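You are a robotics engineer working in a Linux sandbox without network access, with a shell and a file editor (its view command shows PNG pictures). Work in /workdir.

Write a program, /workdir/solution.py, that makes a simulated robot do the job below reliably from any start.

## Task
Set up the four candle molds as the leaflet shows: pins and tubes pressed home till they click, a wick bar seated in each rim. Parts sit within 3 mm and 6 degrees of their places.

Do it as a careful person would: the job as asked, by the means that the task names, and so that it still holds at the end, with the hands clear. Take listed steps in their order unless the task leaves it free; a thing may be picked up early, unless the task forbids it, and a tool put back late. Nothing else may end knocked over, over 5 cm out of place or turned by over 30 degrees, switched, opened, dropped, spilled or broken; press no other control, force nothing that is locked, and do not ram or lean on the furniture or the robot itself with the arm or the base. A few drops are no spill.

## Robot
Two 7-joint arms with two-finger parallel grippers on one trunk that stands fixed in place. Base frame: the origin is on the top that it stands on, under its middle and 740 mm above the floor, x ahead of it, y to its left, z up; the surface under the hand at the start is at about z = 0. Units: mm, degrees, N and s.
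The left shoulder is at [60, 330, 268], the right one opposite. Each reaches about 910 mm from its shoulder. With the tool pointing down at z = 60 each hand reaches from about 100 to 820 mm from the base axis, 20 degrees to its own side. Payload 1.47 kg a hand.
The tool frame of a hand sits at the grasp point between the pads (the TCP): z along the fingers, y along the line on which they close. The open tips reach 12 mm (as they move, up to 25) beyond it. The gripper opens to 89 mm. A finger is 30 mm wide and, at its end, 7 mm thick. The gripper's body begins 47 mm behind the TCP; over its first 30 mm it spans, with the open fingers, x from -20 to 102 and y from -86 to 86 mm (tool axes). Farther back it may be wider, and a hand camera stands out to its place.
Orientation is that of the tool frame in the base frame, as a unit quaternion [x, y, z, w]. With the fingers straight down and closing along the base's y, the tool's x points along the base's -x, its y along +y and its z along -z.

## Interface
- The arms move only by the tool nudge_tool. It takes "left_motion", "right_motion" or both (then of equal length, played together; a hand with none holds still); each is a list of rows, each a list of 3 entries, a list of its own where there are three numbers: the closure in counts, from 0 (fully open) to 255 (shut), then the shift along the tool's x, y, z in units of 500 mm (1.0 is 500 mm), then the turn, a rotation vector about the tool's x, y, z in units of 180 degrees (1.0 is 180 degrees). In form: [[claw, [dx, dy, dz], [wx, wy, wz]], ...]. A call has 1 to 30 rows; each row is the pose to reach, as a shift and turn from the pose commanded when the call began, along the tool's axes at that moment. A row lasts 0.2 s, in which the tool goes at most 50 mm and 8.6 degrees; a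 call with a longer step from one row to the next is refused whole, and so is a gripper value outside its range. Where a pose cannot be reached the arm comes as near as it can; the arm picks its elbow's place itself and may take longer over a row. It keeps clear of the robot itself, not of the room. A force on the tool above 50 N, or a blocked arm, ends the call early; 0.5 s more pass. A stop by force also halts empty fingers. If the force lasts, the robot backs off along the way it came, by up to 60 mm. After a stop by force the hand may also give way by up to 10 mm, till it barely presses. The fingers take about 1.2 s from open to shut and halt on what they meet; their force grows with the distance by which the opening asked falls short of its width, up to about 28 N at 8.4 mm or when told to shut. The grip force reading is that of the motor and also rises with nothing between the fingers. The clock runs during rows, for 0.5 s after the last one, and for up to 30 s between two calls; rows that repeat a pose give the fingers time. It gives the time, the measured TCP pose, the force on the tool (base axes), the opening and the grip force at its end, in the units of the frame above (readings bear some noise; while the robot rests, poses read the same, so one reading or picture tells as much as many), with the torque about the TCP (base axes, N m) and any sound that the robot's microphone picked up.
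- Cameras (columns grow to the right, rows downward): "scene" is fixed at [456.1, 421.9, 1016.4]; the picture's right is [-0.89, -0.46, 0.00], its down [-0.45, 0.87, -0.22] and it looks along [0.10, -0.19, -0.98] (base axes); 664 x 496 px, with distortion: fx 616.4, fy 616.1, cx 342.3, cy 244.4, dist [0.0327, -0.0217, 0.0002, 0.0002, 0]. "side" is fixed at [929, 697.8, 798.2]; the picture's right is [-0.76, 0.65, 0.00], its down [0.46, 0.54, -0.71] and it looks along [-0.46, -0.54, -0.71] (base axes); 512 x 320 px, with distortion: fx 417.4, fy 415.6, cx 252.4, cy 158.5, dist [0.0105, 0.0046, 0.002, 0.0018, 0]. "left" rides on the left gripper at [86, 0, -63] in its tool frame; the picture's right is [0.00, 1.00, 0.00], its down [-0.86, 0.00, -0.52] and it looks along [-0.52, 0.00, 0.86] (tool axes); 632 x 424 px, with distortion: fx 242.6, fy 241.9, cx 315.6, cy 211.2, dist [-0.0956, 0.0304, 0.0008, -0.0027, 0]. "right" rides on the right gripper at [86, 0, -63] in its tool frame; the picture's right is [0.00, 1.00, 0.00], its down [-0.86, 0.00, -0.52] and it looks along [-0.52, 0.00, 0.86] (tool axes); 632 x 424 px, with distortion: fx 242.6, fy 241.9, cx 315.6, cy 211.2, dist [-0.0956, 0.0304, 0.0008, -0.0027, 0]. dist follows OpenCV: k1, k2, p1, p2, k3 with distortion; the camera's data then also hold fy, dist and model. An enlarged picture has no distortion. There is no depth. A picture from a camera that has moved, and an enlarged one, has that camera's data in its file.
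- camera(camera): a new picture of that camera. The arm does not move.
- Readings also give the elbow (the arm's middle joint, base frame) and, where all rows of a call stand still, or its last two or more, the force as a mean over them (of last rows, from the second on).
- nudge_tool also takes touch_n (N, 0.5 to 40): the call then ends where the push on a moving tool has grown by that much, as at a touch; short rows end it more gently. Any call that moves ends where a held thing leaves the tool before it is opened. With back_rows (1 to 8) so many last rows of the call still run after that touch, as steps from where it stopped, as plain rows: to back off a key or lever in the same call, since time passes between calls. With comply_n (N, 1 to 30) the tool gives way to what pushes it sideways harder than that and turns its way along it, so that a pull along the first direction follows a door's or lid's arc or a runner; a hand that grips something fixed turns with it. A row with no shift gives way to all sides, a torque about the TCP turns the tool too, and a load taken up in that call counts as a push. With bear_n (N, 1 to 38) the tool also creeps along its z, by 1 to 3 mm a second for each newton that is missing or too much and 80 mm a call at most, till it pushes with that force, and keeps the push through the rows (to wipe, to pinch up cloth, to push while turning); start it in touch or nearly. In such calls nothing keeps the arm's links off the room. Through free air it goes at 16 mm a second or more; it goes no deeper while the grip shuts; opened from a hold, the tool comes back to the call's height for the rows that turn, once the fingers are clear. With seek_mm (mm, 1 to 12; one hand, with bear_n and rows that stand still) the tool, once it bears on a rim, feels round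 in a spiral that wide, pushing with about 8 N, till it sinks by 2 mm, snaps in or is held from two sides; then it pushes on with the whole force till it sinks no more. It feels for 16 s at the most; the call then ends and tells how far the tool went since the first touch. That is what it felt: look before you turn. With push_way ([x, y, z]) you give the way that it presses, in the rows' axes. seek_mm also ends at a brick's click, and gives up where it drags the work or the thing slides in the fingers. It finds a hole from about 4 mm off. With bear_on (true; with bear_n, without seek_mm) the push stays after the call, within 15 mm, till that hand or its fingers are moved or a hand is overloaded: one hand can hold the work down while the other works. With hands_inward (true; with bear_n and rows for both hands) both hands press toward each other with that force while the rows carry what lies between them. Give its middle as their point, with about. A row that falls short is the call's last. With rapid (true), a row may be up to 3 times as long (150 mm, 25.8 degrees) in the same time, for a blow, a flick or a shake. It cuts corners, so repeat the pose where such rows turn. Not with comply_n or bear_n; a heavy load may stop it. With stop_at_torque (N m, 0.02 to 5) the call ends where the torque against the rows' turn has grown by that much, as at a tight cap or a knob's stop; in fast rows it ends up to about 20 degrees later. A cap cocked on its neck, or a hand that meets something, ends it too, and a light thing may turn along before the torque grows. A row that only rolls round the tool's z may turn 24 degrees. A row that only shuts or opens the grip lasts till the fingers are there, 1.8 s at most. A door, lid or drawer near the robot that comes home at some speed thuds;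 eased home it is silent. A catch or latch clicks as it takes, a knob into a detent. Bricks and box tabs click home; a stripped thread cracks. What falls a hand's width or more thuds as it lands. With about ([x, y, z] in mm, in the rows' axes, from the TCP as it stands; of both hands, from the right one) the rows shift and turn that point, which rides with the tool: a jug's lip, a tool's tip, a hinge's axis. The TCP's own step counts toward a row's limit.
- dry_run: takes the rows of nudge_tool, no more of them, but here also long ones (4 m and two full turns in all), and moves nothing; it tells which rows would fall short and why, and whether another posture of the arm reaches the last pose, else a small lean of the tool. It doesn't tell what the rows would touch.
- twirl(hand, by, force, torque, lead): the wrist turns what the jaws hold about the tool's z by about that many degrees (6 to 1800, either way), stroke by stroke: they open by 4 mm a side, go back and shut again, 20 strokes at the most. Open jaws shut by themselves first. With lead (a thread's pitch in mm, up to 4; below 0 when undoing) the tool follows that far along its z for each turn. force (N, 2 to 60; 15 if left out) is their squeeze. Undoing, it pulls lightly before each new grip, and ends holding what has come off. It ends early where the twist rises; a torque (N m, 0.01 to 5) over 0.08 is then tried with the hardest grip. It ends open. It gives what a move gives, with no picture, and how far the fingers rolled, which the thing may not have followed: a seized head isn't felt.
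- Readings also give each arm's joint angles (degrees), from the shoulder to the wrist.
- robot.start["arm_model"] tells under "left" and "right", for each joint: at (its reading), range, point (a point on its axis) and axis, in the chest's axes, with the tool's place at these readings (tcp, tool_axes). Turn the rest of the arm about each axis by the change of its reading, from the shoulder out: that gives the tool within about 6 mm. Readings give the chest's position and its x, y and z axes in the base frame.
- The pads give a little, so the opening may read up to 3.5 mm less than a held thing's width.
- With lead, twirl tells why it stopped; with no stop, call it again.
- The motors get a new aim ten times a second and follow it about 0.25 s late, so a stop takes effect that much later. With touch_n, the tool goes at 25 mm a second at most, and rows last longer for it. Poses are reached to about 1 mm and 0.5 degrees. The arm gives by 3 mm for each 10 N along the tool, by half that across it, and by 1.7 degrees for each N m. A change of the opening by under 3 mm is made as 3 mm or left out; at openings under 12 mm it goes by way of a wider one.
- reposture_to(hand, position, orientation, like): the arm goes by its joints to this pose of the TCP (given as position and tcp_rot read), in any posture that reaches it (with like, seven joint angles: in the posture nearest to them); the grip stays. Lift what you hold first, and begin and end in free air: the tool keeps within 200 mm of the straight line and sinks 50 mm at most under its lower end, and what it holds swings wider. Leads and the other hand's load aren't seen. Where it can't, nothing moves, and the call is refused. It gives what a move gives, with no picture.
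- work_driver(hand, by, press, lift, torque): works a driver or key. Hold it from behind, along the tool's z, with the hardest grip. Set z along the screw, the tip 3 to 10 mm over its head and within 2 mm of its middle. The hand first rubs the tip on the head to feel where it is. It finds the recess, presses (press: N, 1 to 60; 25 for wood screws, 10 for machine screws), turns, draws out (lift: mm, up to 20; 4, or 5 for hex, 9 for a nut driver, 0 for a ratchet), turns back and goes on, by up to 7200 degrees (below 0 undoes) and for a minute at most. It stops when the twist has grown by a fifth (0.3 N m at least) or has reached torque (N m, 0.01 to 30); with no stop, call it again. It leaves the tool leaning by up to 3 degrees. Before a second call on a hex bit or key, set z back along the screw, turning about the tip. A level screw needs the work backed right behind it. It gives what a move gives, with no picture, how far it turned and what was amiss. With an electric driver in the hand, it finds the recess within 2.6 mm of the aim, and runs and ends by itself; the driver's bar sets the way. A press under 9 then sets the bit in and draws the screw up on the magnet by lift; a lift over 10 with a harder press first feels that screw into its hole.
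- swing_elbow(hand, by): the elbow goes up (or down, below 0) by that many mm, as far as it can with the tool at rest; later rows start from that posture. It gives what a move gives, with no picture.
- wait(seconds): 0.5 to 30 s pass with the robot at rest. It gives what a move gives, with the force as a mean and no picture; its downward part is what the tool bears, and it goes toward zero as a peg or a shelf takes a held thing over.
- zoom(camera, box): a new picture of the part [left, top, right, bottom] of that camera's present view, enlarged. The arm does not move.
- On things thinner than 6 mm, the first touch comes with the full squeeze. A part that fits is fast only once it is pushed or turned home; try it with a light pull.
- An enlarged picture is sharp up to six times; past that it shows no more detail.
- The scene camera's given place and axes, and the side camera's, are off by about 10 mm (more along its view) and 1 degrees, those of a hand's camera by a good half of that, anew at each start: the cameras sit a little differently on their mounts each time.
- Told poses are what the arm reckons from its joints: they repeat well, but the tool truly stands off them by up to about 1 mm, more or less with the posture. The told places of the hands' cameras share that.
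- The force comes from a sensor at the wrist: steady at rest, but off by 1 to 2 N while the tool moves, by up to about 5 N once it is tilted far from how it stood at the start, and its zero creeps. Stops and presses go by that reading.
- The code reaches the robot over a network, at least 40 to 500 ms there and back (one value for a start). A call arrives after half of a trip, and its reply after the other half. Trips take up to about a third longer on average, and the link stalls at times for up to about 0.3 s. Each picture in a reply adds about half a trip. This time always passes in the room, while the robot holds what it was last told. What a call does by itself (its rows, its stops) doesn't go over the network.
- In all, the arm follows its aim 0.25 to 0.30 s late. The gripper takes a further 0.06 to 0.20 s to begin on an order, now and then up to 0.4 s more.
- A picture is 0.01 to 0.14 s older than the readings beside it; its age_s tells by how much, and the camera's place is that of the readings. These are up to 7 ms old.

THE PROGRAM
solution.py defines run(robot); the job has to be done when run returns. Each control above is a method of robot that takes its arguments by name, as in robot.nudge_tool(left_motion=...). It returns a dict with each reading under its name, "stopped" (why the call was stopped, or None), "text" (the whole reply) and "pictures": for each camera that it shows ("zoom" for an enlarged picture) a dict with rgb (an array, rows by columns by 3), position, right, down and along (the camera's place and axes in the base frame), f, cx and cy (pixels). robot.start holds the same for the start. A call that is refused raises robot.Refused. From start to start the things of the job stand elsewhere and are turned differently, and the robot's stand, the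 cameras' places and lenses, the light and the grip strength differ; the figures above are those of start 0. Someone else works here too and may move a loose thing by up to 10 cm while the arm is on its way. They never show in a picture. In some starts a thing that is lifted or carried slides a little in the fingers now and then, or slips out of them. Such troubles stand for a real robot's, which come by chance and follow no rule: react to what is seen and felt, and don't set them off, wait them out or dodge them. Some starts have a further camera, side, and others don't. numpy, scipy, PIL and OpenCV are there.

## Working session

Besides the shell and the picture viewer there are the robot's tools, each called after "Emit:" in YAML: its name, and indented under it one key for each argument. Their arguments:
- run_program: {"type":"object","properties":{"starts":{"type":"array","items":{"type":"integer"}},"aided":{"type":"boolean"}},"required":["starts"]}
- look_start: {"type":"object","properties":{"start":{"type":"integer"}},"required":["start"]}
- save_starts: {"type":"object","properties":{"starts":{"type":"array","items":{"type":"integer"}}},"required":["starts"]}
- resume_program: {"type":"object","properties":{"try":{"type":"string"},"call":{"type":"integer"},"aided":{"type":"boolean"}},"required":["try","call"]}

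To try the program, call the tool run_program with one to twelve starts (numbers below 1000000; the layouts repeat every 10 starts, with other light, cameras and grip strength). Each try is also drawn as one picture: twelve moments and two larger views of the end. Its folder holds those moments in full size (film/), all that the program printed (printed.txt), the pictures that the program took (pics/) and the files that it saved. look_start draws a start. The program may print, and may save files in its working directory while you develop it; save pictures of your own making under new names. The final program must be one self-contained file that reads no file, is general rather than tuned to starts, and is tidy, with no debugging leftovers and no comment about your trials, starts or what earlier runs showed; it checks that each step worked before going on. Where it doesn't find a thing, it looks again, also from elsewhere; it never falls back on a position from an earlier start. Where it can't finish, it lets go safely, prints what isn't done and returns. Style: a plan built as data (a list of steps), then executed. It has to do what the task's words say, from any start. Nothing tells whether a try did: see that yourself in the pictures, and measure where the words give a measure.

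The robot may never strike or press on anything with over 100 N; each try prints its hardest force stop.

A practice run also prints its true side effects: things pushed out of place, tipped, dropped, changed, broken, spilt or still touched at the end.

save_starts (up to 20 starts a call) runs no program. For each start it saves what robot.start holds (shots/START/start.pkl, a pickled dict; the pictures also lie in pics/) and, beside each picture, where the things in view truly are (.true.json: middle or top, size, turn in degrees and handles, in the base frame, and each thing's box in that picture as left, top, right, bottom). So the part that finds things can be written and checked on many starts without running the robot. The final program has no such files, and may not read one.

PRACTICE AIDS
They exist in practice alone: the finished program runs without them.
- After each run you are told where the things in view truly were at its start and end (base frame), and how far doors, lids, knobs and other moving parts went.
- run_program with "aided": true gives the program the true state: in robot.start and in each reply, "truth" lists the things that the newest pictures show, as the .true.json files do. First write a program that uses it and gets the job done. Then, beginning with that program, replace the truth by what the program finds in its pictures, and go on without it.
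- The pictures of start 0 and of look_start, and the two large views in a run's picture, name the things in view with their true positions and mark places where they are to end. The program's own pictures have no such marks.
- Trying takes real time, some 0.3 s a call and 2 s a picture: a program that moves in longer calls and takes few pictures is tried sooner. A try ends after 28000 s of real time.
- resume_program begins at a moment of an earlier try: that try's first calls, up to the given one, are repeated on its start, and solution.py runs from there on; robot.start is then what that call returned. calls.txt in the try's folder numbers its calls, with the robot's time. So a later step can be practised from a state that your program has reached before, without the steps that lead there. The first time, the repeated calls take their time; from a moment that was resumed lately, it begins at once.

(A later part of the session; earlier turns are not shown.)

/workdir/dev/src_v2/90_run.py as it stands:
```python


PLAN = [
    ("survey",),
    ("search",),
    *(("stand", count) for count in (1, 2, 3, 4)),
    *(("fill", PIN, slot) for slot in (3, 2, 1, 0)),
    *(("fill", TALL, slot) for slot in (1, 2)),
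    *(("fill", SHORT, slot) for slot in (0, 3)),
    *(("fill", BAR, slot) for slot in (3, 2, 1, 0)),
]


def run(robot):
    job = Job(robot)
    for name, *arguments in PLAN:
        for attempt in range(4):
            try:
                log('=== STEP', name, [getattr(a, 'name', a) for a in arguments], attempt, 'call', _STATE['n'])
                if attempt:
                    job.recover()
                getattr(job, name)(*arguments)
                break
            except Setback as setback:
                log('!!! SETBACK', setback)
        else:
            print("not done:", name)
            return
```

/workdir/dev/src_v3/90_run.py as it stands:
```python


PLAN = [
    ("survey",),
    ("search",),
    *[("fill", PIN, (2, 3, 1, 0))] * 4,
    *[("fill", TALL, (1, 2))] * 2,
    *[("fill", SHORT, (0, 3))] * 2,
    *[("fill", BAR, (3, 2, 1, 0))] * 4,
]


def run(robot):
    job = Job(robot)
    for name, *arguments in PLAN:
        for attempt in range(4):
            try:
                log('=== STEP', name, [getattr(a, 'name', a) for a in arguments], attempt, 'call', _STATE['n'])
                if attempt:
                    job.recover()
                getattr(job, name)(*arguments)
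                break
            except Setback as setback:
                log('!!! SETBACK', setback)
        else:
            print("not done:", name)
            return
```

```bash
cd /workdir/dev; cat src/40_hand.py src/45_grasps.py
```

```text
# ---------------------------------------------------------------- moving and sensing

class Link:
    """The robot, with its latest readings and a count of the clicks that it has heard."""

    def __init__(self, robot):
        self.robot, self.readings, self.clicks = robot, robot.start, 0

    def call(self, control, **arguments):
        reply = getattr(self.robot, control)(**arguments)
        if "left_position" in reply:
            self.readings = reply
        heard = [line for line in reply["text"].splitlines() if line.startswith("heard")]
        self.clicks += any("snap" in line or "click" in line for line in heard)
        return reply


class Hand:
    """One arm with its gripper and camera. load is the held part and grip its pose in the tool frame."""

    def __init__(self, link, side):
        self.link, self.side, self.arm = link, side, Arm(side)
        self.claw, self.load, self.grip, self.grasp = 0, None, None, None
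        picture = link.robot.start["pictures"][side]
        self.first_view = View(picture)
        self.mount = inverse(self.pose) @ self.first_view.told
        self.fix, self.calibrated = np.eye(4), False

    def reading(self, name):
        return np.array(self.link.readings[f"{self.side}_{name}"], float)

    @property
    def pose(self):
        return frame(self.reading("position"), Rotation.from_quat(self.reading("tcp_rot")).as_matrix())

    @property
    def posture(self):
        return self.reading("joint angles")

    @property
    def opening(self):
        return float(self.reading("gripper_width"))

    def tool_balls(self):
        balls = hand_balls(self.opening)
        return np.vstack([balls, load_balls(self.load.shape, self.grip)]) if self.load else balls

    def body(self):
        """The whole arm as cubes, for the other arm to avoid and for cameras to ignore."""
        centres, radii = self.arm.balls(self.posture, self.tool_balls()[FINGER_BALLS:])
        return [box(centre, [1.8 * radius] * 3) for centre, radius in zip(centres, radii)]

    def checked(self, reply):
        """Raises if the held part is gone or the hand ran into something; tells whether the call was stopped."""
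        if self.load:
            self.load.pose = self.pose @ self.grip
            if self.opening < {PIN: 2.5, BAR: 8}.get(self.load.shape, 40):
                self.load.lost, self.load = True, None
                raise Setback("the part slipped out of the fingers")
        return bool(reply["stopped"])

    def nudge(self, change, step=20.0, rest=1, **options):
        """Shifts and turns the tool by a change given in base axes; tells whether it was stopped."""
        axes = self.pose[:3, :3]
        offset, spin = change[:3] @ axes, change[3:] @ axes
        count = int(np.clip(np.ceil(max(norm(offset) / step, norm(spin) / 6)), 1, 30 - rest))
        rows = [[self.claw, (offset * share / 500).tolist(), (spin * share / 180).tolist()]
                for share in np.minimum(np.arange(1, count + rest + 1) / count, 1)]
        try:
            return self.checked(self.link.call("nudge_tool", **{f"{self.side}_motion": rows}, **options))
        except self.link.robot.Refused as refusal:
            raise Setback(f"a move was refused: {refusal}") from None

    def move(self, pose, step=20.0):
        """A straight move through free air."""
        for _ in range(3):
            if not self.nudge(difference(self.pose, pose), step):
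                return
            if norm(self.reading("wrist_force")) > 15:
                break
        raise Setback("the hand met something on its way")

    def settle(self, pose, within=0.3):
        """Takes out what the joints' friction leaves of the way to a pose."""
        for _ in range(4):
            error = difference(self.pose, pose)
            if norm(error[:2]) < within and abs(error[2]) < 1 and norm(error[3:]) < 0.3:
                return
            self.nudge(error, rest=2)

    def feel(self, pose, force=5.0, step=5.0):
        """A straight move that ends at a touch; tells whether it touched."""
        return self.nudge(difference(self.pose, pose), step, touch_n=force)

    def bear(self, force):
        """Pushes along the fingers with a force, giving way sideways so that nothing is shoved aside."""
        self.nudge(np.zeros(6), rest=4, bear_n=force, comply_n=1)

    def set_opening(self, width):
        self.claw = round(np.interp(width, [0, 6, 18.9, 32.8, 44, 57.1, 72.1, 88.7],
                                    [255, 240, 200, 160, 128, 90, 50, 0]))
        for _ in range(2):
            if abs(self.opening - width) < 1.5 or not self.nudge(np.zeros(6), rest=0):
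                return

    def release(self, width):
        part, self.load = self.load, None
        self.set_opening(width)
        return part

    def travel(self, end, obstacles):
        """Goes to a posture by the joints, in legs short enough for the arm to take them straight."""
        for corner in self.arm.route(self.posture, end, self.tool_balls(), obstacles):
            start = self.posture
            count = int(np.abs(corner - start).max() / 45) + 1
            for posture in np.linspace(start, corner, count + 1)[1:]:
                self.leg(posture)

    def leg(self, posture):
        pose, way = self.arm.tool(posture), np.abs(posture - self.posture).max()
        if way < 0.5:
            return
        try:
            reply = self.link.call("reposture_to", hand=self.side, position=pose[:3, 3].tolist(), like=posture.tolist(),
                                   orientation=Rotation.from_matrix(pose[:3, :3]).as_quat().tolist())
        except self.link.robot.Refused:
            if way < 12:
                return self.move(pose)
            self.leg((self.posture + posture) / 2)
            if np.abs(posture - self.posture).max() > 0.8 * way:
                raise Setback("the arm does not take the planned way") from None
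            return self.leg(posture)
        if self.checked(reply) and norm(difference(self.pose, pose)[:3]) > 5:
            raise Setback("the arm met something on its way")

    def look(self, around=None, margin=12.0):
        """A picture from rest; given points, an enlarged one of the part that holds them."""
        self.checked(self.link.call("wait", seconds=0.5))
        if around is None:
            picture = self.link.call("camera", camera=self.side)["pictures"][self.side]
        else:
            picture = self.link.call("zoom", camera=self.side, box=self.window(around, margin))["pictures"]["zoom"]
        view = View(picture, self.fix)
        view.tool = view.told @ inverse(self.mount)
        for solid in hand_solids(self.opening):
            view.mask(solid.at(view.tool))
        return view

    def window(self, points, margin):
        lens = self.first_view
        pixels = lens.project(place(lens.told @ inverse(self.pose @ self.mount @ self.fix), points))
        low, high = pixels.min(0) - margin, pixels.max(0) + margin
        half = np.clip(((high - low) / lens.size).max(), 0.2, 1) * lens.size / 2
        middle = np.clip((low + high) / 2, half, lens.size - half)
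        return np.r_[np.ceil(middle - half), np.floor(middle + half)].astype(int).tolist()

    def gauge_load(self, view):
        """Corrects the grip by where a view shows the held part; tells how well it shows it."""
        spread = [4, 1, 3, 0.7, 4, 0.7]
        pose, score = fit(self.load.shape, view.tool @ self.grip, [view], spread, axes=view.tool[:3, :3])
        log('in hand', difference(view.tool @ self.grip, pose).reshape(2, 3) @ view.tool[:3, :3], round(score, 2))
        if score > 0.3:
            self.grip = inverse(view.tool) @ pose
        return score


# ---------------------------------------------------------------- ways to take hold

# grip is the part's pose in the tool frame once the fingers are shut, widths the range that they then read.
# attitude is how the part can be put down again; with a direct grasp it can go straight into a mold.
Grasp = namedtuple("Grasp", "cost pose balls opening widths grip attitude direct")


def hang(shape, grip, attitude, balls):
    """How far the part, and how far the hand, reach below the part's middle in an attitude."""
    part = -min(solid.at(attitude).bottom for solid in shape.solids)
    return part, (balls[:, 3] - place(attitude @ inverse(grip), balls[:, :3])[:, 2]).max()


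def top_grasps(part):
    """Grasps on a standing pin or tube."""
    rod = part.pose @ turn("x", 180 * (part.pose[2, 2] < 0))
    top = part.shape.length / 2
    if part.shape is PIN:
        ways = [(0, 24, (2.5, 6), shift(z=top - 8))]
    else:
        ways = [(cost, opening, (43, 49), shift(z=top + 11.5)) for cost, opening in ((0, 68), (1, 56))]
        ways += [(2 + abs(tilt) / 30, 68, (43, 49), shift(z=top - 14) @ turn("y", tilt) @ shift(z=13))
                 for tilt in (25, -25, 45, 60)]
    for cost, opening, widths, way in ways:
        balls = hand_balls(opening, widths[1])
        for yaw in range(0, 360, 15):
            yield Grasp(cost, rod @ turn("z", yaw) @ way @ DOWNWARD, balls, opening, widths,
                        inverse(way @ DOWNWARD), turn("y", -55 * (part.shape is PIN)), cost < 2)


def slanted_holds(shape):
    """Holds on a tube that lies along x: cost, place along it, tool pose there, grip, and whether it can stand."""
    half = shape.length / 2
    for (tilt, flip), offset, roll in itertools.product(
            [(52, 0), (44, 0), (60, 0), (66, 0), (36, 180), (28, 180), (20, 180), (20, 0), (0, 0)],
            (0, half - 24, half - 12, half - 4, 24 - half), (0, 15, -15)):
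        way = turn("x", roll) @ turn("y", tilt) @ DOWNWARD @ turn("z", flip) @ shift(z=-13)
        grip = inverse(shift(offset) @ way) @ turn("y", 90)
        below, hand_below = hang(shape, grip, UPRIGHT, hand_balls(70, 46))
        stands = tilt + flip > 25 and hand_below < below - 5
        yield abs(tilt - 52) / 16 + abs(offset) / 20 + abs(roll) / 12 + 4 * (not stands), offset, way, grip, stands


def tube_grasps(part):
    """Grasps on a lying tube: across it to stand it up, and by the ends of a short one to fetch it from afar."""
    level = frame(part.middle, level_axes(part))
    for (cost, offset, way, grip, stands), end, (skew, opening) in itertools.product(
            slanted_holds(part.shape), (0, 180),
            [(0, 70), (0, 58), (12, 78), (-12, 78), (24, 88), (-24, 88), (36, 88), (-36, 88)]):
        cost, attitude = cost + skew ** 2 / 160 + (opening < 60), UPRIGHT if stands else turn("y", 90)
        if end and part.overturned:
            cost, grip, attitude = cost + 8 * stands, grip @ DOWNWARD, turn("y", 270)
        yield Grasp(cost, level @ turn("z", end) @ shift(offset) @ turn("z", skew) @ way, hand_balls(opening, 46),
                    opening, (43, 49), grip, attitude, False)
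    if part.shape is SHORT:
        for end, skew, tilt, back, opening in itertools.product(
                (90, 270), (0, 7, -7), range(-44, 69, 4), (10, 14, 18), (86, 76)):
            way = turn("y", tilt) @ DOWNWARD @ shift(z=-back)
            yield Grasp(4 + abs(skew) / 7 + abs(tilt - 30) / 40 + (back - 10) ** 2 / 20 + (opening < 80) / 2,
                        level @ turn("z", end + skew) @ way, hand_balls(opening, 60), opening, (56, 64),
                        inverse(level @ turn("z", end) @ way) @ part.pose, frame(axes=part.pose[:3, :3]), False)


def laying_grasps(part):
    """Grasps on a tube that stands on the wrong end: slanted ones to lay it down, else ones to move it."""
    balls = hand_balls(70, 46)
    for cost, _, _, grip, stands in slanted_holds(part.shape):
        for yaw in range(0, 360 * stands, 20):
            yield Grasp(cost, part.pose @ DOWNWARD @ turn("z", yaw) @ inverse(grip), balls, 70, (43, 49),
                        grip @ DOWNWARD, turn("y", 270), False)
    for grasp in top_grasps(part):
        yield upside_down(grasp)._replace(cost=grasp.cost + 6)


def upside_down(grasp):
    return grasp._replace(grip=grasp.grip @ DOWNWARD, attitude=grasp.attitude @ DOWNWARD, direct=False)


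def pin_grasps(part):
    """Grasps across a fallen pin, with the camera on the side of its head."""
    level = frame(part.middle, level_axes(part))
    for offset, beyond, opening in itertools.product((32, 15, 45, 0, -15), (8, 4, 0, -1.5), (18, 11)):
        pose = level @ shift(offset, 0, fingertip(opening) - beyond) @ turn("x", 180)
        yield Grasp(abs(offset - 32) / 20 - beyond / 10 + (opening < 15) / 2, pose, hand_balls(opening), opening,
                    (2.5, 6), inverse(pose) @ part.pose, frame(axes=part.pose[:3, :3]), True)


def side_grasps(part):
    """Grasps across a bar that lies plug down. Those that are rolled against it make it follow the pads."""
    for flip, tilt, roll, along, height, opening in itertools.product(
            (0, 180), (0, 15, -15, 30, -30), (0, 18, -18), (0, 16, -16), (0, 2.5), (34, 25)):
        way = turn("z", flip) @ shift(along) @ turn("y", tilt) @ shift(z=24.3 + height + abs(tilt) / 6) @ DOWNWARD
        direct = not (tilt or roll or along)
        cost = (0 if direct else 2) + abs(tilt) / 20 + abs(roll) / 6 + abs(along) / 20 + height / 2 + (opening < 30)
        yield Grasp(cost, part.pose @ turn("x", roll) @ way, hand_balls(opening), opening, (16, 20), inverse(way),
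                    UPRIGHT, direct)


def bar_grasps(part):
    """Grasps on a bar: across it, and by the ends to turn it plug down or to get it out of a tight place."""
    level = frame(part.middle, level_axes(part))
    _, across, up = part.pose[:3, 2] @ level[:3, :3]
    roll = np.degrees(np.arctan2(-across, up))
    if abs(roll) < 40:
        yield from side_grasps(part)
    swing = np.clip(roll, -80, 80)
    attitude, height = turn("x", roll - swing), part.middle[2] - min(solid.bottom for solid in part.solids)
    for flip, slant, aside, spare, opening in itertools.product(
            (0, 180), (0, 10, -10, 22, -22, 35, -35), (0, 8, -8, 12, -12), (2.5, 5, 8), (74, 65)):
        tilt = np.radians(swing * 0.44 + slant)
        depth = (height - spare - 15 * abs(np.sin(tilt)) + aside * np.sin(tilt)) / np.cos(tilt)
        pose = (level @ turn("x", np.degrees(tilt)) @ shift(0, aside, fingertip(56) - depth)
                @ turn("z", 90 + flip) @ DOWNWARD)
        grip, balls = inverse(pose) @ part.pose, hand_balls(opening, 56)
        below, hand_below = hang(BAR, grip, attitude, balls)
        if depth > -4.5 and hand_below < below + 7:
            yield Grasp(3 + abs(slant) / 12 + abs(aside) / 10 + spare / 5 + (opening < 70), pose, balls, opening,
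                        (53, 59), grip, attitude, False)


def grasps(part):
    if standing(part):
        return list(laying_grasps(part) if part.overturned and part.pose[2, 2] < 0 else top_grasps(part))
    return list({PIN: pin_grasps, BAR: bar_grasps}.get(part.shape, tube_grasps)(part))
```

```bash
cd /workdir/dev; cat src/50_bench.py
```

```text
# ---------------------------------------------------------------- the bench

SURROUNDINGS = [box((0, 0, -500), (6000, 6000, 1000)), cylinder(70, 0, 1200), box((-540, 0, 100), (1000, 3000, 200))]
LIKELY = 0.4


class Bench:
    """What the robot knows of the things on the table, and how it gets about among them."""

    def __init__(self, robot):
        self.link = Link(robot)
        self.hands = [Hand(self.link, side) for side in ("left", "right")]
        self.board = self.rack = self.leaflet = self.table = self.main = self.latest = None
        self.parts = [Thing(shape, np.eye(4), lost=True) for shape in (PIN,) * 4 + TUBES * 2 + (BAR,) * 4]
        self.charted, self.unseen = False, [box((900, 0, 140), (1300, 2400, 280))]

    def other(self, hand):
        return self.hands[hand is self.hands[0]]

    def lost(self, *shapes):
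        return [part for part in self.parts if part.lost and (part.shape in shapes or not shapes)]

    def inside(self, slot, *shapes):
        return next((part for part in self.parts if part.slot == slot and part.shape in shapes), None)

    def seat(self, shape, slot):
        """Where a part of a shape belongs in a mold."""
        height = self.inside(slot, *TUBES).shape.length + 3 if shape is BAR else shape.length / 2
        return self.rack.pose @ shift(SLOTS[slot], 0, PLATE_TOP + height)

    def molds(self):
        """The room that the finished molds take."""
        return [solid.at(self.rack.pose) for u, tube in zip(SLOTS, (SHORT, TALL, TALL, SHORT))
                for solid in (cylinder(28, 0, PLATE_TOP + tube.length + 10, u), cylinder(4, 0, PIN_TOP, u))]

    def solids(self, *ignored):
        """The solids of the furniture of the job and of all parts but the ignored and the held."""
        if not self.board:
            return []
        ignored += tuple(hand.load for hand in self.hands)
        things = [self.board, self.rack] + [part for part in self.parts if part not in ignored and not part.lost]
        return [solid for thing in things for solid in thing.solids] + self.leaflet.solids

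    def obstacles(self, hand, *ignored):
        solids = self.solids(*ignored)
        if solids:
            solids[-1] = solids[-1].grown(4 if self.charted else 20)
        if solids and (self.lost() or not self.charted):
            solids.append(box((0, 0, 70), (860, 400, 140)).at(self.board.pose))
        near = [cube for cube in self.other(hand).body() if norm(cube.pose[:3, 3] - hand.arm.shoulder) < 1000]
        return SURROUNDINGS + self.unseen + solids + near

    def reach(self, hand, options, obstacles, hover=0.0, enough=6):
        """The best of the options (cost, tool pose, tool balls, ...) that the hand can come down to from hover
        above it, with the posture up there; None if there is none."""
        arm, now, found = hand.arm, hand.posture, []
        low, high = arm.swing(now, obstacles)
        for option in sorted(options, key=lambda option: option[0]):
            cost, pose, balls = option[:3]
            if len(found) >= enough or found and cost > min(entry[0] for entry in found):
                break
            postures = arm.postures(pose)
            postures = postures[(low < postures[:, 0]) & (postures[:, 0] < high)]
            if not len(postures) or gap(place(pose, balls[:, :3]), balls[:, 3], obstacles) < 1:
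                continue
            effort = (norm((postures - now) * (1, 1, 1, 1, 0.8, 0.8, 0.5), axis=1) / 100
                      + norm((postures - EASY_POSTURE) * (0.6, 0.3, 0.6, 0, 0.6, 0.3, 0.2), axis=1) / 100
                      + np.maximum(20 - arm.slack(postures), 0) / 15)
            order = np.argsort(effort)
            order = np.r_[order[:24], order[24::4]]
            postures, effort = postures[order], effort[order]
            room = arm.clearance(postures, balls, obstacles)
            postures, effort, room = postures[room > 1], effort[room > 1], room[room > 1]
            if hover and len(postures):
                for height in (hover / 2, hover):
                    postures, reached = arm.follow(postures, raised(pose, height), 2)
                    above = np.where(reached, arm.clearance(postures, balls, obstacles), -1)
                    room = np.minimum(room, above)
                effort = effort + np.maximum(20 - above, 0) / 20
            if (room > 1).any():
                total = np.where(room > 1, cost + effort + np.maximum(8 - room, 0) / 8, np.inf)
                found.append((total.min(), option, postures[total.argmin()]))
        return min(found, key=lambda entry: entry[0])[1:] if found else None

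    def go(self, hand, posture):
        """Brings a hand to a posture, after the other hand has made way."""
        self.park(self.other(hand))
        hand.travel(posture, self.obstacles(hand))

    def park(self, hand):
        posture = np.array([65 * hand.arm.outward, -35, 0, 125, 0, 90, 0]) * hand.arm.signs
        if np.abs(hand.posture - posture).max() > 10:
            hand.travel(posture, self.obstacles(hand))

    def view_from(self, hand, point, distance, wanted):
        """Points a hand's camera at a point. wanted(tilt, bearing) is the cost of looking from that side."""
        balls, options = hand.tool_balls(), []
        for tilt, bearing, farther in itertools.product((-25, -10, 5, 20, 35), range(0, 360, 15), (0, 50, 110)):
            camera = frame(point) @ turn("z", bearing + 90) @ turn("x", 180 + tilt) @ shift(z=-distance - farther)
            if not any(solid.hides(point[None], camera[:3, 3], 10)[0] for solid in self.leaflet.solids):
                pose = camera @ turn("x", -8) @ inverse(hand.mount)
                options.append((wanted(tilt, bearing) + farther / 70, pose, balls, tilt, bearing))
        self.park(self.other(hand))
        choice = self.reach(hand, options, [solid.grown(12) for solid in self.obstacles(hand)], enough=12)
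        if not choice:
            raise Setback("no place to look from")
        self.go(hand, choice[1])
        return choice[0][3:]

    def find_layout(self):
        """The rough layout from the first pictures, or from new ones with the arms out of the way."""
        pictures = self.link.robot.start["pictures"]
        for attempt in range(2 if self.board else 0, 3):
            if attempt:
                for hand in self.hands:
                    self.park(hand) if attempt > 1 else hand.move(raised(hand.pose, 120))
                pictures = {name: self.link.call("camera", camera=name)["pictures"][name] for name in pictures}
            views = []
            for name, picture in pictures.items():
                blockers = [solid for hand in self.hands for solid in (
                    [solid.at(hand.pose) for solid in hand_solids(hand.opening)] if name == hand.side else hand.body())]
                views.append(View(picture, blockers=blockers))
            layout = find_layout(views)
            if layout:
                self.board, self.rack, self.leaflet = map(Thing, (BOARD, RACK, LEAFLET), layout)
                self.main = self.main or min(self.hands, key=lambda hand: norm(hand.arm.shoulder - self.rack.middle))
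                self.unseen = []
                return
        raise Setback("the work board is not in sight")

    def overview(self):
        """Pictures of the whole board from high up, and a slanting one of the pins in their block."""
        views = []
        for u, v, distance, tilt in ((260, 20, 380, 0), (0, 20, 380, 0), (-260, 20, 380, 0), (-275, -84, 280, 35)):
            views += self.views_of(self.main, (self.board.pose @ shift(u, v))[:3, 3], distance, [tilt])
        return views

    def views_of(self, hand, point, distance, tilts):
        """Pictures of a point, at about those tilts and each from another side."""
        views, sides = [], []
        for tilt_wanted in tilts:
            def wanted(tilt, bearing):
                apart = min([abs((bearing - side + 180) % 360 - 180) for side in sides] + [75])
                return abs(tilt - tilt_wanted) / 15 - apart / 15

            sides.append(self.view_from(hand, point, distance, wanted)[1])
            views.append(hand.look())
        return views

    def gauge_camera(self, hand, views=()):
        """Looks at the rack from several sides to learn where it is and how the camera truly sits on the hand."""
        views = [*views, *self.views_of(hand, self.rack.middle + (0, 0, BASE_TOP), 200, (5, 35, -25, 35, 5, -25))]
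        seated = [part for part in self.parts if part.slot is not None]
        built = Shape("rack", RACK.spacing, *RACK.solids, *(
            solid.at(inverse(self.rack.pose) @ self.seat(part.shape, part.slot))
            for part in seated for solid in part.shape.solids))
        hand.fix, self.rack.pose = calibrate(views, built, self.rack.pose)
        hand.calibrated = True
        for part in seated:
            part.pose = self.seat(part.shape, part.slot)
        return views

    def survey(self):
        """Finds the board, the rack, the leaflet and the parts."""
        self.charted = False
        self.find_layout()
        views = self.gauge_camera(self.main, self.overview())
        board, rack, leaflet = self.board, self.rack, self.leaflet
        board.pose, _ = fit(BOARD, rack.pose @ shift(y=50), views, [6, 6, 0, 0, 0, 1.5], rack.solids + leaflet.solids)
        rough, _ = face_fit(views, "grey", LEAFLET.solids[0], [leaflet.pose] * 8, [15, 15, 0, 0, 0, 3])
        leaflet.pose, _ = fit(LEAFLET, rough, views, [5, 5, 0, 0, 0, 1])
        self.table, self.charted = self.table or table_top(views, board.pose), True
        for part in self.parts:
            if part.slot is None and all(part is not hand.load for hand in self.hands):
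                part.pose, part.lost = board.pose, True
        self.claim(views, board.pose, (480, 240), False)
        log(show(board), show(rack), show(leaflet), self.main.side, 'fix', difference(np.eye(4), self.main.fix).round(2).tolist())

    def berths(self, family):
        """The holes and molds in which parts of a family may rest without being seated."""
        if PIN in family:
            poses = [self.board.pose @ shift(u, v, MAT_TOP + PIN.length / 2) for u, v in PIN_HOLES]
            poses += [self.seat(PIN, slot) for slot in range(4) if not self.inside(slot, PIN)]
            known = [part.middle for part in self.parts if part.shape is PIN and not part.lost]
            return [Thing(PIN, pose) for pose in poses if all(norm(pose[:3, 3] - middle) > 15 for middle in known)]
        below = TUBES if BAR in family else (PIN,)
        slots = [slot for slot in range(4) if self.inside(slot, *below) and not self.inside(slot, *family)]
        ways = [turn("z", yaw) for yaw in range(0, 180, 20)] if BAR in family else [shift(z=1), shift(z=12)]
        return [Thing(shape, self.seat(shape, slot) @ way) for shape in family for slot in slots for way in ways]

    def claim(self, views, area, half, fallen):
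        """Takes what the views show in a rectangle for the parts that are lost, which may have fallen on others."""
        for family in ((PIN,), TUBES, (BAR,)):
            lost = self.lost(*family)
            if lost:
                patch = Patch(views, area, half, self.solids(), self.table)
                found = patch.detect(family if fallen or PIN not in family else (), len(lost) + 3, self.berths(family),
                                     (MAT_TOP, PLATE_TOP + 4)[:1 + fallen])
                for part, (thing, score) in zip(lost, found):
                    log('claim', show(thing), round(score, 2))
                    if score > LIKELY:
                        self.parts[self.parts.index(part)] = thing

    def search(self):
        """Looks for the lost parts: where they were last, then all over the table."""
        spots = [part.pose for part in self.lost()]
        spots += [self.board.pose @ shift(u, v) for v in (70, -130) for u in (0, 200, -200, 380, -380)]
        for spot in spots:
            if self.lost():
                views = self.views_of(self.main, np.r_[spot[:2, 3], MAT_TOP], 280, (10, 30))
                self.claim(views, shift(*spot[:2, 3]), (190, 190), True)
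        if self.lost():
            raise Setback(f"a {self.lost()[0].shape.name} is nowhere to be seen")

    def locate(self, hand, part):
        """Takes a close look at a part from where the hand is."""
        patch = Patch([hand.look(part.corners, 25)], shift(*part.middle[:2]), (70, 70), self.solids(part), self.table)
        family = {PIN: (), BAR: (BAR,)}.get(part.shape, TUBES)
        for thing, score in patch.detect(family, 2, [Thing(part.shape, part.pose)]):
            log('locate', show(thing), round(score, 2), 'moved', thing.middle - part.middle)
            if score > LIKELY and norm(thing.middle - part.middle) < 45:
                swapped = part.shape in TUBES and thing.pose[:3, 2] @ part.pose[:3, 2] < -0.5
                part.shape, part.pose = thing.shape, thing.pose @ (DOWNWARD if swapped else UPRIGHT)
                return
        part.lost = True
        raise Setback(f"the {part.shape.name} is not where it was")
```

```bash
cd /workdir/dev; cat src/60_job.py src/90_run.py
```

```text
# ---------------------------------------------------------------- the job

HOVER, ATTEMPTS = 55.0, 6


class Job(Bench):
    """The steps of the plan, and the moves that they are made of."""

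    def loose(self, *shapes):
        return [part for part in self.parts if part.shape in shapes and part.slot is None]

    def plan_grasp(self, *parts):
        """The first of the parts that a hand can get at, with the hand, its grasp and its posture above it."""
        for hand, part in itertools.product((self.main, self.other(self.main)), parts):
            self.park(self.other(hand))
            choice = self.reach(hand, grasps(part), self.obstacles(hand), HOVER)
            if choice:
                if not hand.calibrated:
                    self.gauge_camera(hand)
                return part, hand, *choice
        raise Setback(f"the {parts[0].shape.name} is out of reach")

    def take(self, parts):
        """Picks up one of the parts, or else a neighbour that may be in the way; returns the hand that holds it."""
        try:
            part, hand, grasp, posture = self.plan_grasp(*parts)
        except Setback:
            apart = {other: norm(other.middle - parts[0].middle) for other in self.loose(*TUBES, BAR)}
            near = [other for other in sorted(apart, key=apart.get) if apart[other] < 160 and other not in parts]
            if not near:
                raise
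            part, hand, grasp, posture = self.plan_grasp(*near)
        self.latest = part
        for looks in range(4):
            above = raised(grasp.pose, HOVER)
            away = difference(hand.pose, above)
            log('grasp', show(part), 'cost', round(grasp.cost, 1), 'tilt', round(lean(-grasp.pose[:3, 2])), 'open', grasp.opening, grasp.widths, grasp.direct, posture.round())
            if looks and norm(away[:3]) < 20 and norm(away[3:]) < 12 and np.abs(posture - hand.posture).max() < 40:
                break
            self.go(hand, posture)
            hand.set_opening(grasp.opening)
            self.locate(hand, part)
            part, hand, grasp, posture = self.plan_grasp(part)
        else:
            raise Setback(f"no steady view of the {part.shape.name}")
        hand.set_opening(grasp.opening)
        hand.move(above)
        if not hand.feel(raised(grasp.pose, 8), 4):
            hand.feel(raised(grasp.pose, -5 if part.shape is PIN and not standing(part) else 0), 3, 3)
        if hand.pose[2, 3] > grasp.pose[2, 3] + 3:
            raise Setback(f"the fingers met something above the {part.shape.name}")
        hand.set_opening(0)
        if not grasp.widths[0] < hand.opening < grasp.widths[1]:
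            hand.set_opening(grasp.opening)
            raise Setback(f"the fingers did not close properly on the {part.shape.name}")
        hand.load, hand.grasp, hand.grip = part, grasp, inverse(hand.pose) @ grasp.pose @ grasp.grip
        hand.grip[1, 3] = grasp.grip[1, 3]
        hand.move(raised(hand.pose, max(HOVER, self.way_up(hand))), 12)
        return hand

    def free_spots(self, part):
        """Places on the board with room for a hand, each with its cost."""
        spots = Patch((), self.board.pose @ shift(y=-10), (330, 105)).grid(MAT_TOP, 15).reshape(-1, 3)
        solids = self.solids()[1:] + self.molds()
        room, headroom = (np.min([solid.distance(spots + (0, 0, z)) for solid in solids], 0) for z in (5, 60))
        lying = [tube.middle for tube in self.loose(*TUBES) if tube is not part and not standing(tube)]
        cost = (norm(spots - part.middle, axis=1) / 300 + np.maximum(np.maximum(50 - room, 62 - headroom), 0) / 10
                + np.maximum(np.abs(norm(spots - self.main.arm.shoulder * (1, 1, 0), axis=1) - 480) - 100, 0) / 40
                + np.maximum(place(inverse(self.board.pose), spots)[:, 1] - 40, 0) / 40
                + sum(np.maximum(200 - norm(spots - middle, axis=1), 0) / 100 for middle in lying))
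        order = [i for i in np.argsort(cost) if room[i] > 36]
        return [(spots[i], cost[i]) for i in order[:6] + order[6:120:6]]

    def put_down(self, hand):
        """Puts the held part on a free place of the board, in the attitude that its grasp allows."""
        part, grasp = hand.load, hand.grasp
        opening = min(hand.opening + 18, 88)
        balls = hand_balls(opening, hand.opening)

        def tool_pose(spot):
            below, hand_below = hang(part.shape, hand.grip, grasp.attitude, balls)
            return raised(spot, max(below, hand_below + 1.5)) @ grasp.attitude @ inverse(hand.grip)

        options = []
        for (point, cost), yaw in itertools.product(self.free_spots(part), range(0, 360, 20)):
            spot = frame(point) @ turn("z", yaw)
            pose = tool_pose(spot)
            if part.overturned:
                inward = heading(self.main.arm.shoulder - point)
                cost -= (turn("z", yaw - inward) @ grasp.attitude)[0, 2] / 2
            options.append((cost + norm(difference(hand.pose, pose)[3:]) / 150, pose, balls, spot))
        choice = self.reach(hand, options, self.obstacles(hand), HOVER - 10, 15)
        if not choice:
            raise Setback(f"no place for the {part.shape.name}")
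        log('put', choice[0][3][:3, 3], 'cost', round(choice[0][0], 1), choice[1].round())
        self.go(hand, choice[1])
        hand.gauge_load(hand.look(part.corners))
        pose = tool_pose(choice[0][3])
        hand.move(raised(pose, 35))
        if not hand.feel(raised(pose, 4), 4):
            hand.feel(raised(pose, -12), 3, 2)
        log('down at', round(hand.pose[2, 3] - pose[2, 3], 1))
        hand.release(opening)
        hand.move(raised(hand.pose, HOVER))
        self.locate(hand, part)

    def cornered(self, part):
        """Whether a part would be out of reach once the molds stand, even with no other loose part about."""
        others = [other for other in self.loose(PIN, *TUBES, BAR) if other is not part]
        return not self.reach(self.main, grasps(part), self.obstacles(self.main, *others) + self.molds(), HOVER, 1)

    def clear(self):
        """Moves the tubes and bars that the growing molds would cut off."""
        for _ in range(8):
            for hand in self.hands:
                if hand.load:
                    self.put_down(hand)
            self.park(self.other(self.main))
            cornered = [part for part in self.loose(*TUBES, BAR) if self.cornered(part)]
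            log('cornered', [show(part) for part in cornered])
            if not cornered:
                return
            self.take(cornered)
        raise Setback("some parts stay hard to reach")

    def ready(self, shape, slot):
        """Gets a part of a shape into the main hand, held so that it can go into a mold."""
        for _ in range(12):
            hand = next((hand for hand in self.hands if hand.load), None)
            if hand is self.main and hand.load.shape is shape and hand.grasp.direct:
                return hand
            if hand:
                self.put_down(hand)
            elif self.loose(shape):
                goal = self.seat(shape, slot)[:3, 3]
                self.take(sorted(self.loose(shape), key=lambda part: (part is not self.latest, norm(part.middle - goal))))
            else:
                for tube in self.loose(*TUBES):
                    tube.lost = True
                raise Setback(f"no {shape.name} is left")
        raise Setback(f"no good hold on a {shape.name}")

    def fill(self, shape, slots):
        """Puts a part into the first empty one of those molds that takes it.

        A tube that catches on no base is stood on its other end and tried again.
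        """
        empty = [slot for slot in slots if not self.inside(slot, shape)]
        for _ in range(12 if empty else 0):
            hand = self.ready(shape, empty[0])
            part = hand.load
            slot = next((slot for slot in empty if slot not in part.refused), None)
            if slot is None:
                part.refused.clear()
                if shape in TUBES:
                    part.overturned += 1
                    hand.grip, hand.grasp = hand.grip @ DOWNWARD, upside_down(hand.grasp)
            elif self.insert(hand, slot):
                return
            else:
                part.refused.add(slot)
                self.lift_clear(hand)
        if empty:
            raise Setback(f"no mold takes the {shape.name}")

    def insert(self, hand, slot):
        """Brings the held part into a mold and tells whether it sits there."""
        part, shape, clicks = hand.load, hand.load.shape, self.link.clicks
        seat = self.seat(shape, slot)
        entry = (BASE_TOP if shape is PIN else PIN_TOP) - min(solid.at(seat).bottom for solid in shape.solids)
        opening = {PIN: 20, BAR: 30}.get(shape, 60)
        balls, options = hand_balls(opening, hand.opening), []
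        for yaw in range(0, 360, 180 if shape is BAR else 15):
            pose = seat @ turn("z", yaw) @ inverse(hand.grip)
            options.append((norm(difference(hand.pose, pose)[3:]) / 150, pose, balls, seat @ turn("z", yaw)))
        choice = self.reach(hand, options, self.obstacles(hand), entry + 24, 12)
        if not choice:
            self.put_down(hand)
            raise Setback(f"the {shape.name} cannot be brought into its mold as it is held")
        log('fill', shape.name, slot, choice[1].round())
        self.go(hand, choice[1])
        seat = self.sight(hand, slot, choice[0][3], entry) if lean(-hand.pose[:3, 2]) < 45 else choice[0][3]
        if not self.lower(hand, seat, entry) and part.overturned < 2 and self.link.clicks == clicks:
            return False
        hand.release(opening)
        part.pose = seat
        if shape is not BAR and not self.press(hand, seat, shape, clicks):
            return False
        part.slot = slot
        self.lift_clear(hand)
        if shape is BAR:
            self.check_bars([part], [hand.look(part.corners, 20)])
        log('FILLED', show(part))
        return True

    def sight(self, hand, slot, seat, entry):
        """Sees the held part and its mold in one picture; corrects the grip and returns the corrected seat."""
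        shape, pose = hand.load.shape, seat @ inverse(hand.grip)
        back = frame({PIN: -28, BAR: -38}.get(shape, -8) * pose[:3, 0] * (1, 1, 0))
        hand.move(back @ raised(pose, entry + (10 if shape is PIN else 24)))
        foot = self.rack.pose @ shift(SLOTS[slot])
        if shape is BAR:
            tube = self.inside(slot, *TUBES).shape
            mold = Thing(Shape("mold", 3, cylinder(TUBE_RADIUS, tube.length + 9, tube.length + PLATE_TOP, bore=20),
                               cylinder(2, tube.length + PLATE_TOP, PIN_TOP)), foot)
        else:
            mold = Thing(BASE, foot)
        held = Thing(TIP, hand.load.pose @ shift(z=-PIN.length / 2)) if shape is PIN else hand.load
        view = hand.look(np.vstack([mold.corners, held.corners]))
        if shape is PIN:
            tip, score = fit(TIP, held.pose, [view], [4, 2, 0, 0, 0, 0], axes=view.tool[:3, :3])
            slip = (tip - held.pose)[:3, 3] @ view.tool[:3, :3]
            log('tip', slip, round(score, 2))
            hand.grip = shift(y=slip[1]) @ turn("y", np.degrees(slip[0] / 107)) @ hand.grip
        else:
            hand.gauge_load(view)
        covers = [solid.at(view.tool @ hand.grip).grown(1) for solid in shape.solids]
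        found, score = fit(mold.shape, foot, [view], [2.5, 2.5, 0.3, 0, 0, 0], covers)
        log('mold', (found - foot)[:3, 3], round(score, 2))
        if score < 0.3:
            self.charted = False
            raise Setback("the mold is not where it was")
        return shift(*(found - foot)[:2, 3]) @ seat

    def lower(self, hand, seat, entry):
        """Lowers the held part into its seat; where it lands on an edge, tries the places around.

        Tells whether it is worth pressing: a tube whose catch has taken rests a little above the plate.
        """
        shape, pose = hand.load.shape, seat @ inverse(hand.grip)
        hand.move(raised(pose, entry + 10))
        start, stride = entry + 5 if shape is BAR else 17, 3.0 if shape is PIN else 1.3
        floor = -np.inf
        if shape in TUBES:
            beside = pose @ shift(y=8)
            if hand.feel(raised(beside, start)) or not hand.feel(raised(beside, 6), 3, 2):
                raise Setback("the tube does not find its base")
            floor = hand.pose[2, 3] - (BASE_TOP - PLATE_TOP)
            hand.move(raised(hand.pose, 5))
        for x, y in [(0, 0), (1, 0), (-1, 0), (0, 1), (0, -1), (2, 0), (-2, 0), (1, 1), (-1, 1), (1, -1), (-1, -1)]:
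            aim = frame(stride * (x * np.cross(pose[:3, 1], (0, 0, -1)) + y * pose[:3, 1])) @ pose
            hand.settle(raised(aim, start))
            hand.feel(raised(aim, -5), 3, 2)
            height = hand.pose[2, 3] - pose[2, 3]
            log('lowered', x, y, round(height, 1), 'above floor', round(hand.pose[2, 3] - floor, 1), 'torque', hand.reading('wrist_torque').round(3).tolist())
            if height < (2.5 if shape is BAR else 6):
                return hand.pose[2, 3] > floor + 0.7
            hand.move(raised(hand.pose, start - height))
        raise Setback(f"the {shape.name} does not go into its place")

    def press(self, hand, seat, shape, clicks):
        """Presses on the top of a pin or tube with the fingertips, harder and harder; tells whether it clicked."""
        opening = 0 if shape is PIN else 34
        top = shift(*seat[:3, 3]) @ shift(z=shape.length / 2 + fingertip(opening) + 1.5)
        if lean(-hand.pose[:3, 2]) > 12:
            self.lift_clear(hand)
            options = [(0, raised(top, 8) @ turn("z", yaw) @ DOWNWARD, hand.tool_balls()) for yaw in range(0, 360, 30)]
            choice = self.reach(hand, options, self.obstacles(hand), 25, 12)
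            if not choice:
                raise Setback(f"no room to press the {shape.name}")
            self.go(hand, choice[1])
        pose = top @ turn("z", heading(-hand.pose[:3, 0])) @ DOWNWARD
        hand.move(raised(hand.pose, pose[2, 3] + 8 - hand.pose[2, 3]))
        hand.set_opening(opening)
        hand.settle(raised(pose, 6), 0.6)
        if not hand.feel(raised(pose, -5), 3, 2) or hand.pose[2, 3] > pose[2, 3] + 4:
            raise Setback(f"the {shape.name} does not stand in its place")
        log('touch', round(hand.pose[2, 3] - pose[2, 3], 1))
        for force in (12, 17, 22, 26, 30, 34, 38):
            if self.link.clicks == clicks and hand.pose[2, 3] > pose[2, 3] - 9:
                hand.bear(force)
                log('  bear', force, difference(pose, hand.pose)[:3], hand.reading('wrist_force'), hand.opening, self.link.clicks - clicks)
        hand.bear(1)
        hand.move(raised(hand.pose, 6))
        return self.link.clicks > clicks

    def check_bars(self, bars, views):
        """Raises unless the views show those bars flat on their rims and along the rack."""
        for bar in bars:
            pose, score = fit(BAR, bar.pose, views, [2, 2, 0.5, 2, 2, 4], self.solids(bar))
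            error = difference(bar.pose, pose)
            log('check', show(bar), error, round(score, 2))
            if score < LIKELY or norm(error[:3]) > 3.5 or norm(error[3:5]) > 6 or abs(error[5]) > 4:
                bar.slot, bar.lost = None, True
        if self.lost():
            raise Setback("a wick bar does not sit in its rim")

    def review(self):
        """Looks over the finished molds; a bar that has left its place is set again."""
        for slot in range(4):
            self.fill(BAR, (slot,))
        views = self.views_of(self.main, self.rack.middle + (0, 0, 100), 190, (5, 30))
        self.check_bars([part for part in self.parts if part.shape is BAR], views)

    def way_up(self, hand):
        """How far a hand has to rise to be clear of everything."""
        balls, obstacles = hand.tool_balls(), [solid for solid in self.obstacles(hand) if solid.top < 200]
        return next((height for height in range(0, 190, 10)
                     if gap(place(raised(hand.pose, height), balls[:, :3]), balls[:, 3], obstacles) > 15), 0)

    def lift_clear(self, hand):
        height = self.way_up(hand)
        if height:
            hand.move(raised(hand.pose, height), 15)

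    def recover(self):
        """Gets the hands clear and finds again whatever is not where it was."""
        for hand in self.hands:
            self.lift_clear(hand)
        if not self.charted:
            self.survey()
        self.search()

    def perform(self, action, arguments):
        """Does a step of the plan, with new attempts after setbacks; returns the last setback if none works out."""
        for attempt in range(ATTEMPTS):
            try:
                log('=== STEP', action.__name__, [getattr(a, 'name', a) for a in arguments], attempt, 'call', _STATE['n'])
                if attempt:
                    self.recover()
                return action(self, *arguments)
            except Setback as setback:
                log('!!! SETBACK', setback)
                reason = setback
        return reason

    def withdraw(self):
        """Sets down what is still held and takes the hands away from the work."""
        for hand in self.hands:
            with suppress(Setback):
                if hand.load:
                    self.put_down(hand)
            with suppress(Setback):
                if hand.load:
                    hand.feel(raised(hand.pose, -hand.pose[2, 3]), 3)
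                    hand.release(min(hand.opening + 15, 88))
                self.lift_clear(hand)
                self.park(hand)


# Each step: what it achieves, the action, and the action's arguments (a shape and the molds that are to get one).
PLAN = [
    ("survey the work board", Job.survey, ()),
    ("find all parts", Job.search, ()),
    ("make all parts reachable", Job.clear, ()),
    *[(f"press pin {count} home", Job.fill, (PIN, (3, 2, 1, 0))) for count in (1, 2, 3, 4)],
    *[(f"press tall tube {count} home", Job.fill, (TALL, (1, 2))) for count in (1, 2)],
    *[(f"press short tube {count} home", Job.fill, (SHORT, (0, 3))) for count in (1, 2)],
    *[(f"seat wick bar {count}", Job.fill, (BAR, (3, 2, 1, 0))) for count in (1, 2, 3, 4)],
    ("check the finished molds", Job.review, ()),
]


def run(robot):
    job = Job(robot)
    for index, (_, action, arguments) in enumerate(PLAN):
        setback = job.perform(action, arguments)
        if setback:
            print(f"Stopped because {setback}. Not done: {'; '.join(step[0] for step in PLAN[index:])}.")
            break
    else:
        print("All four molds are set up.")
    job.withdraw()
```

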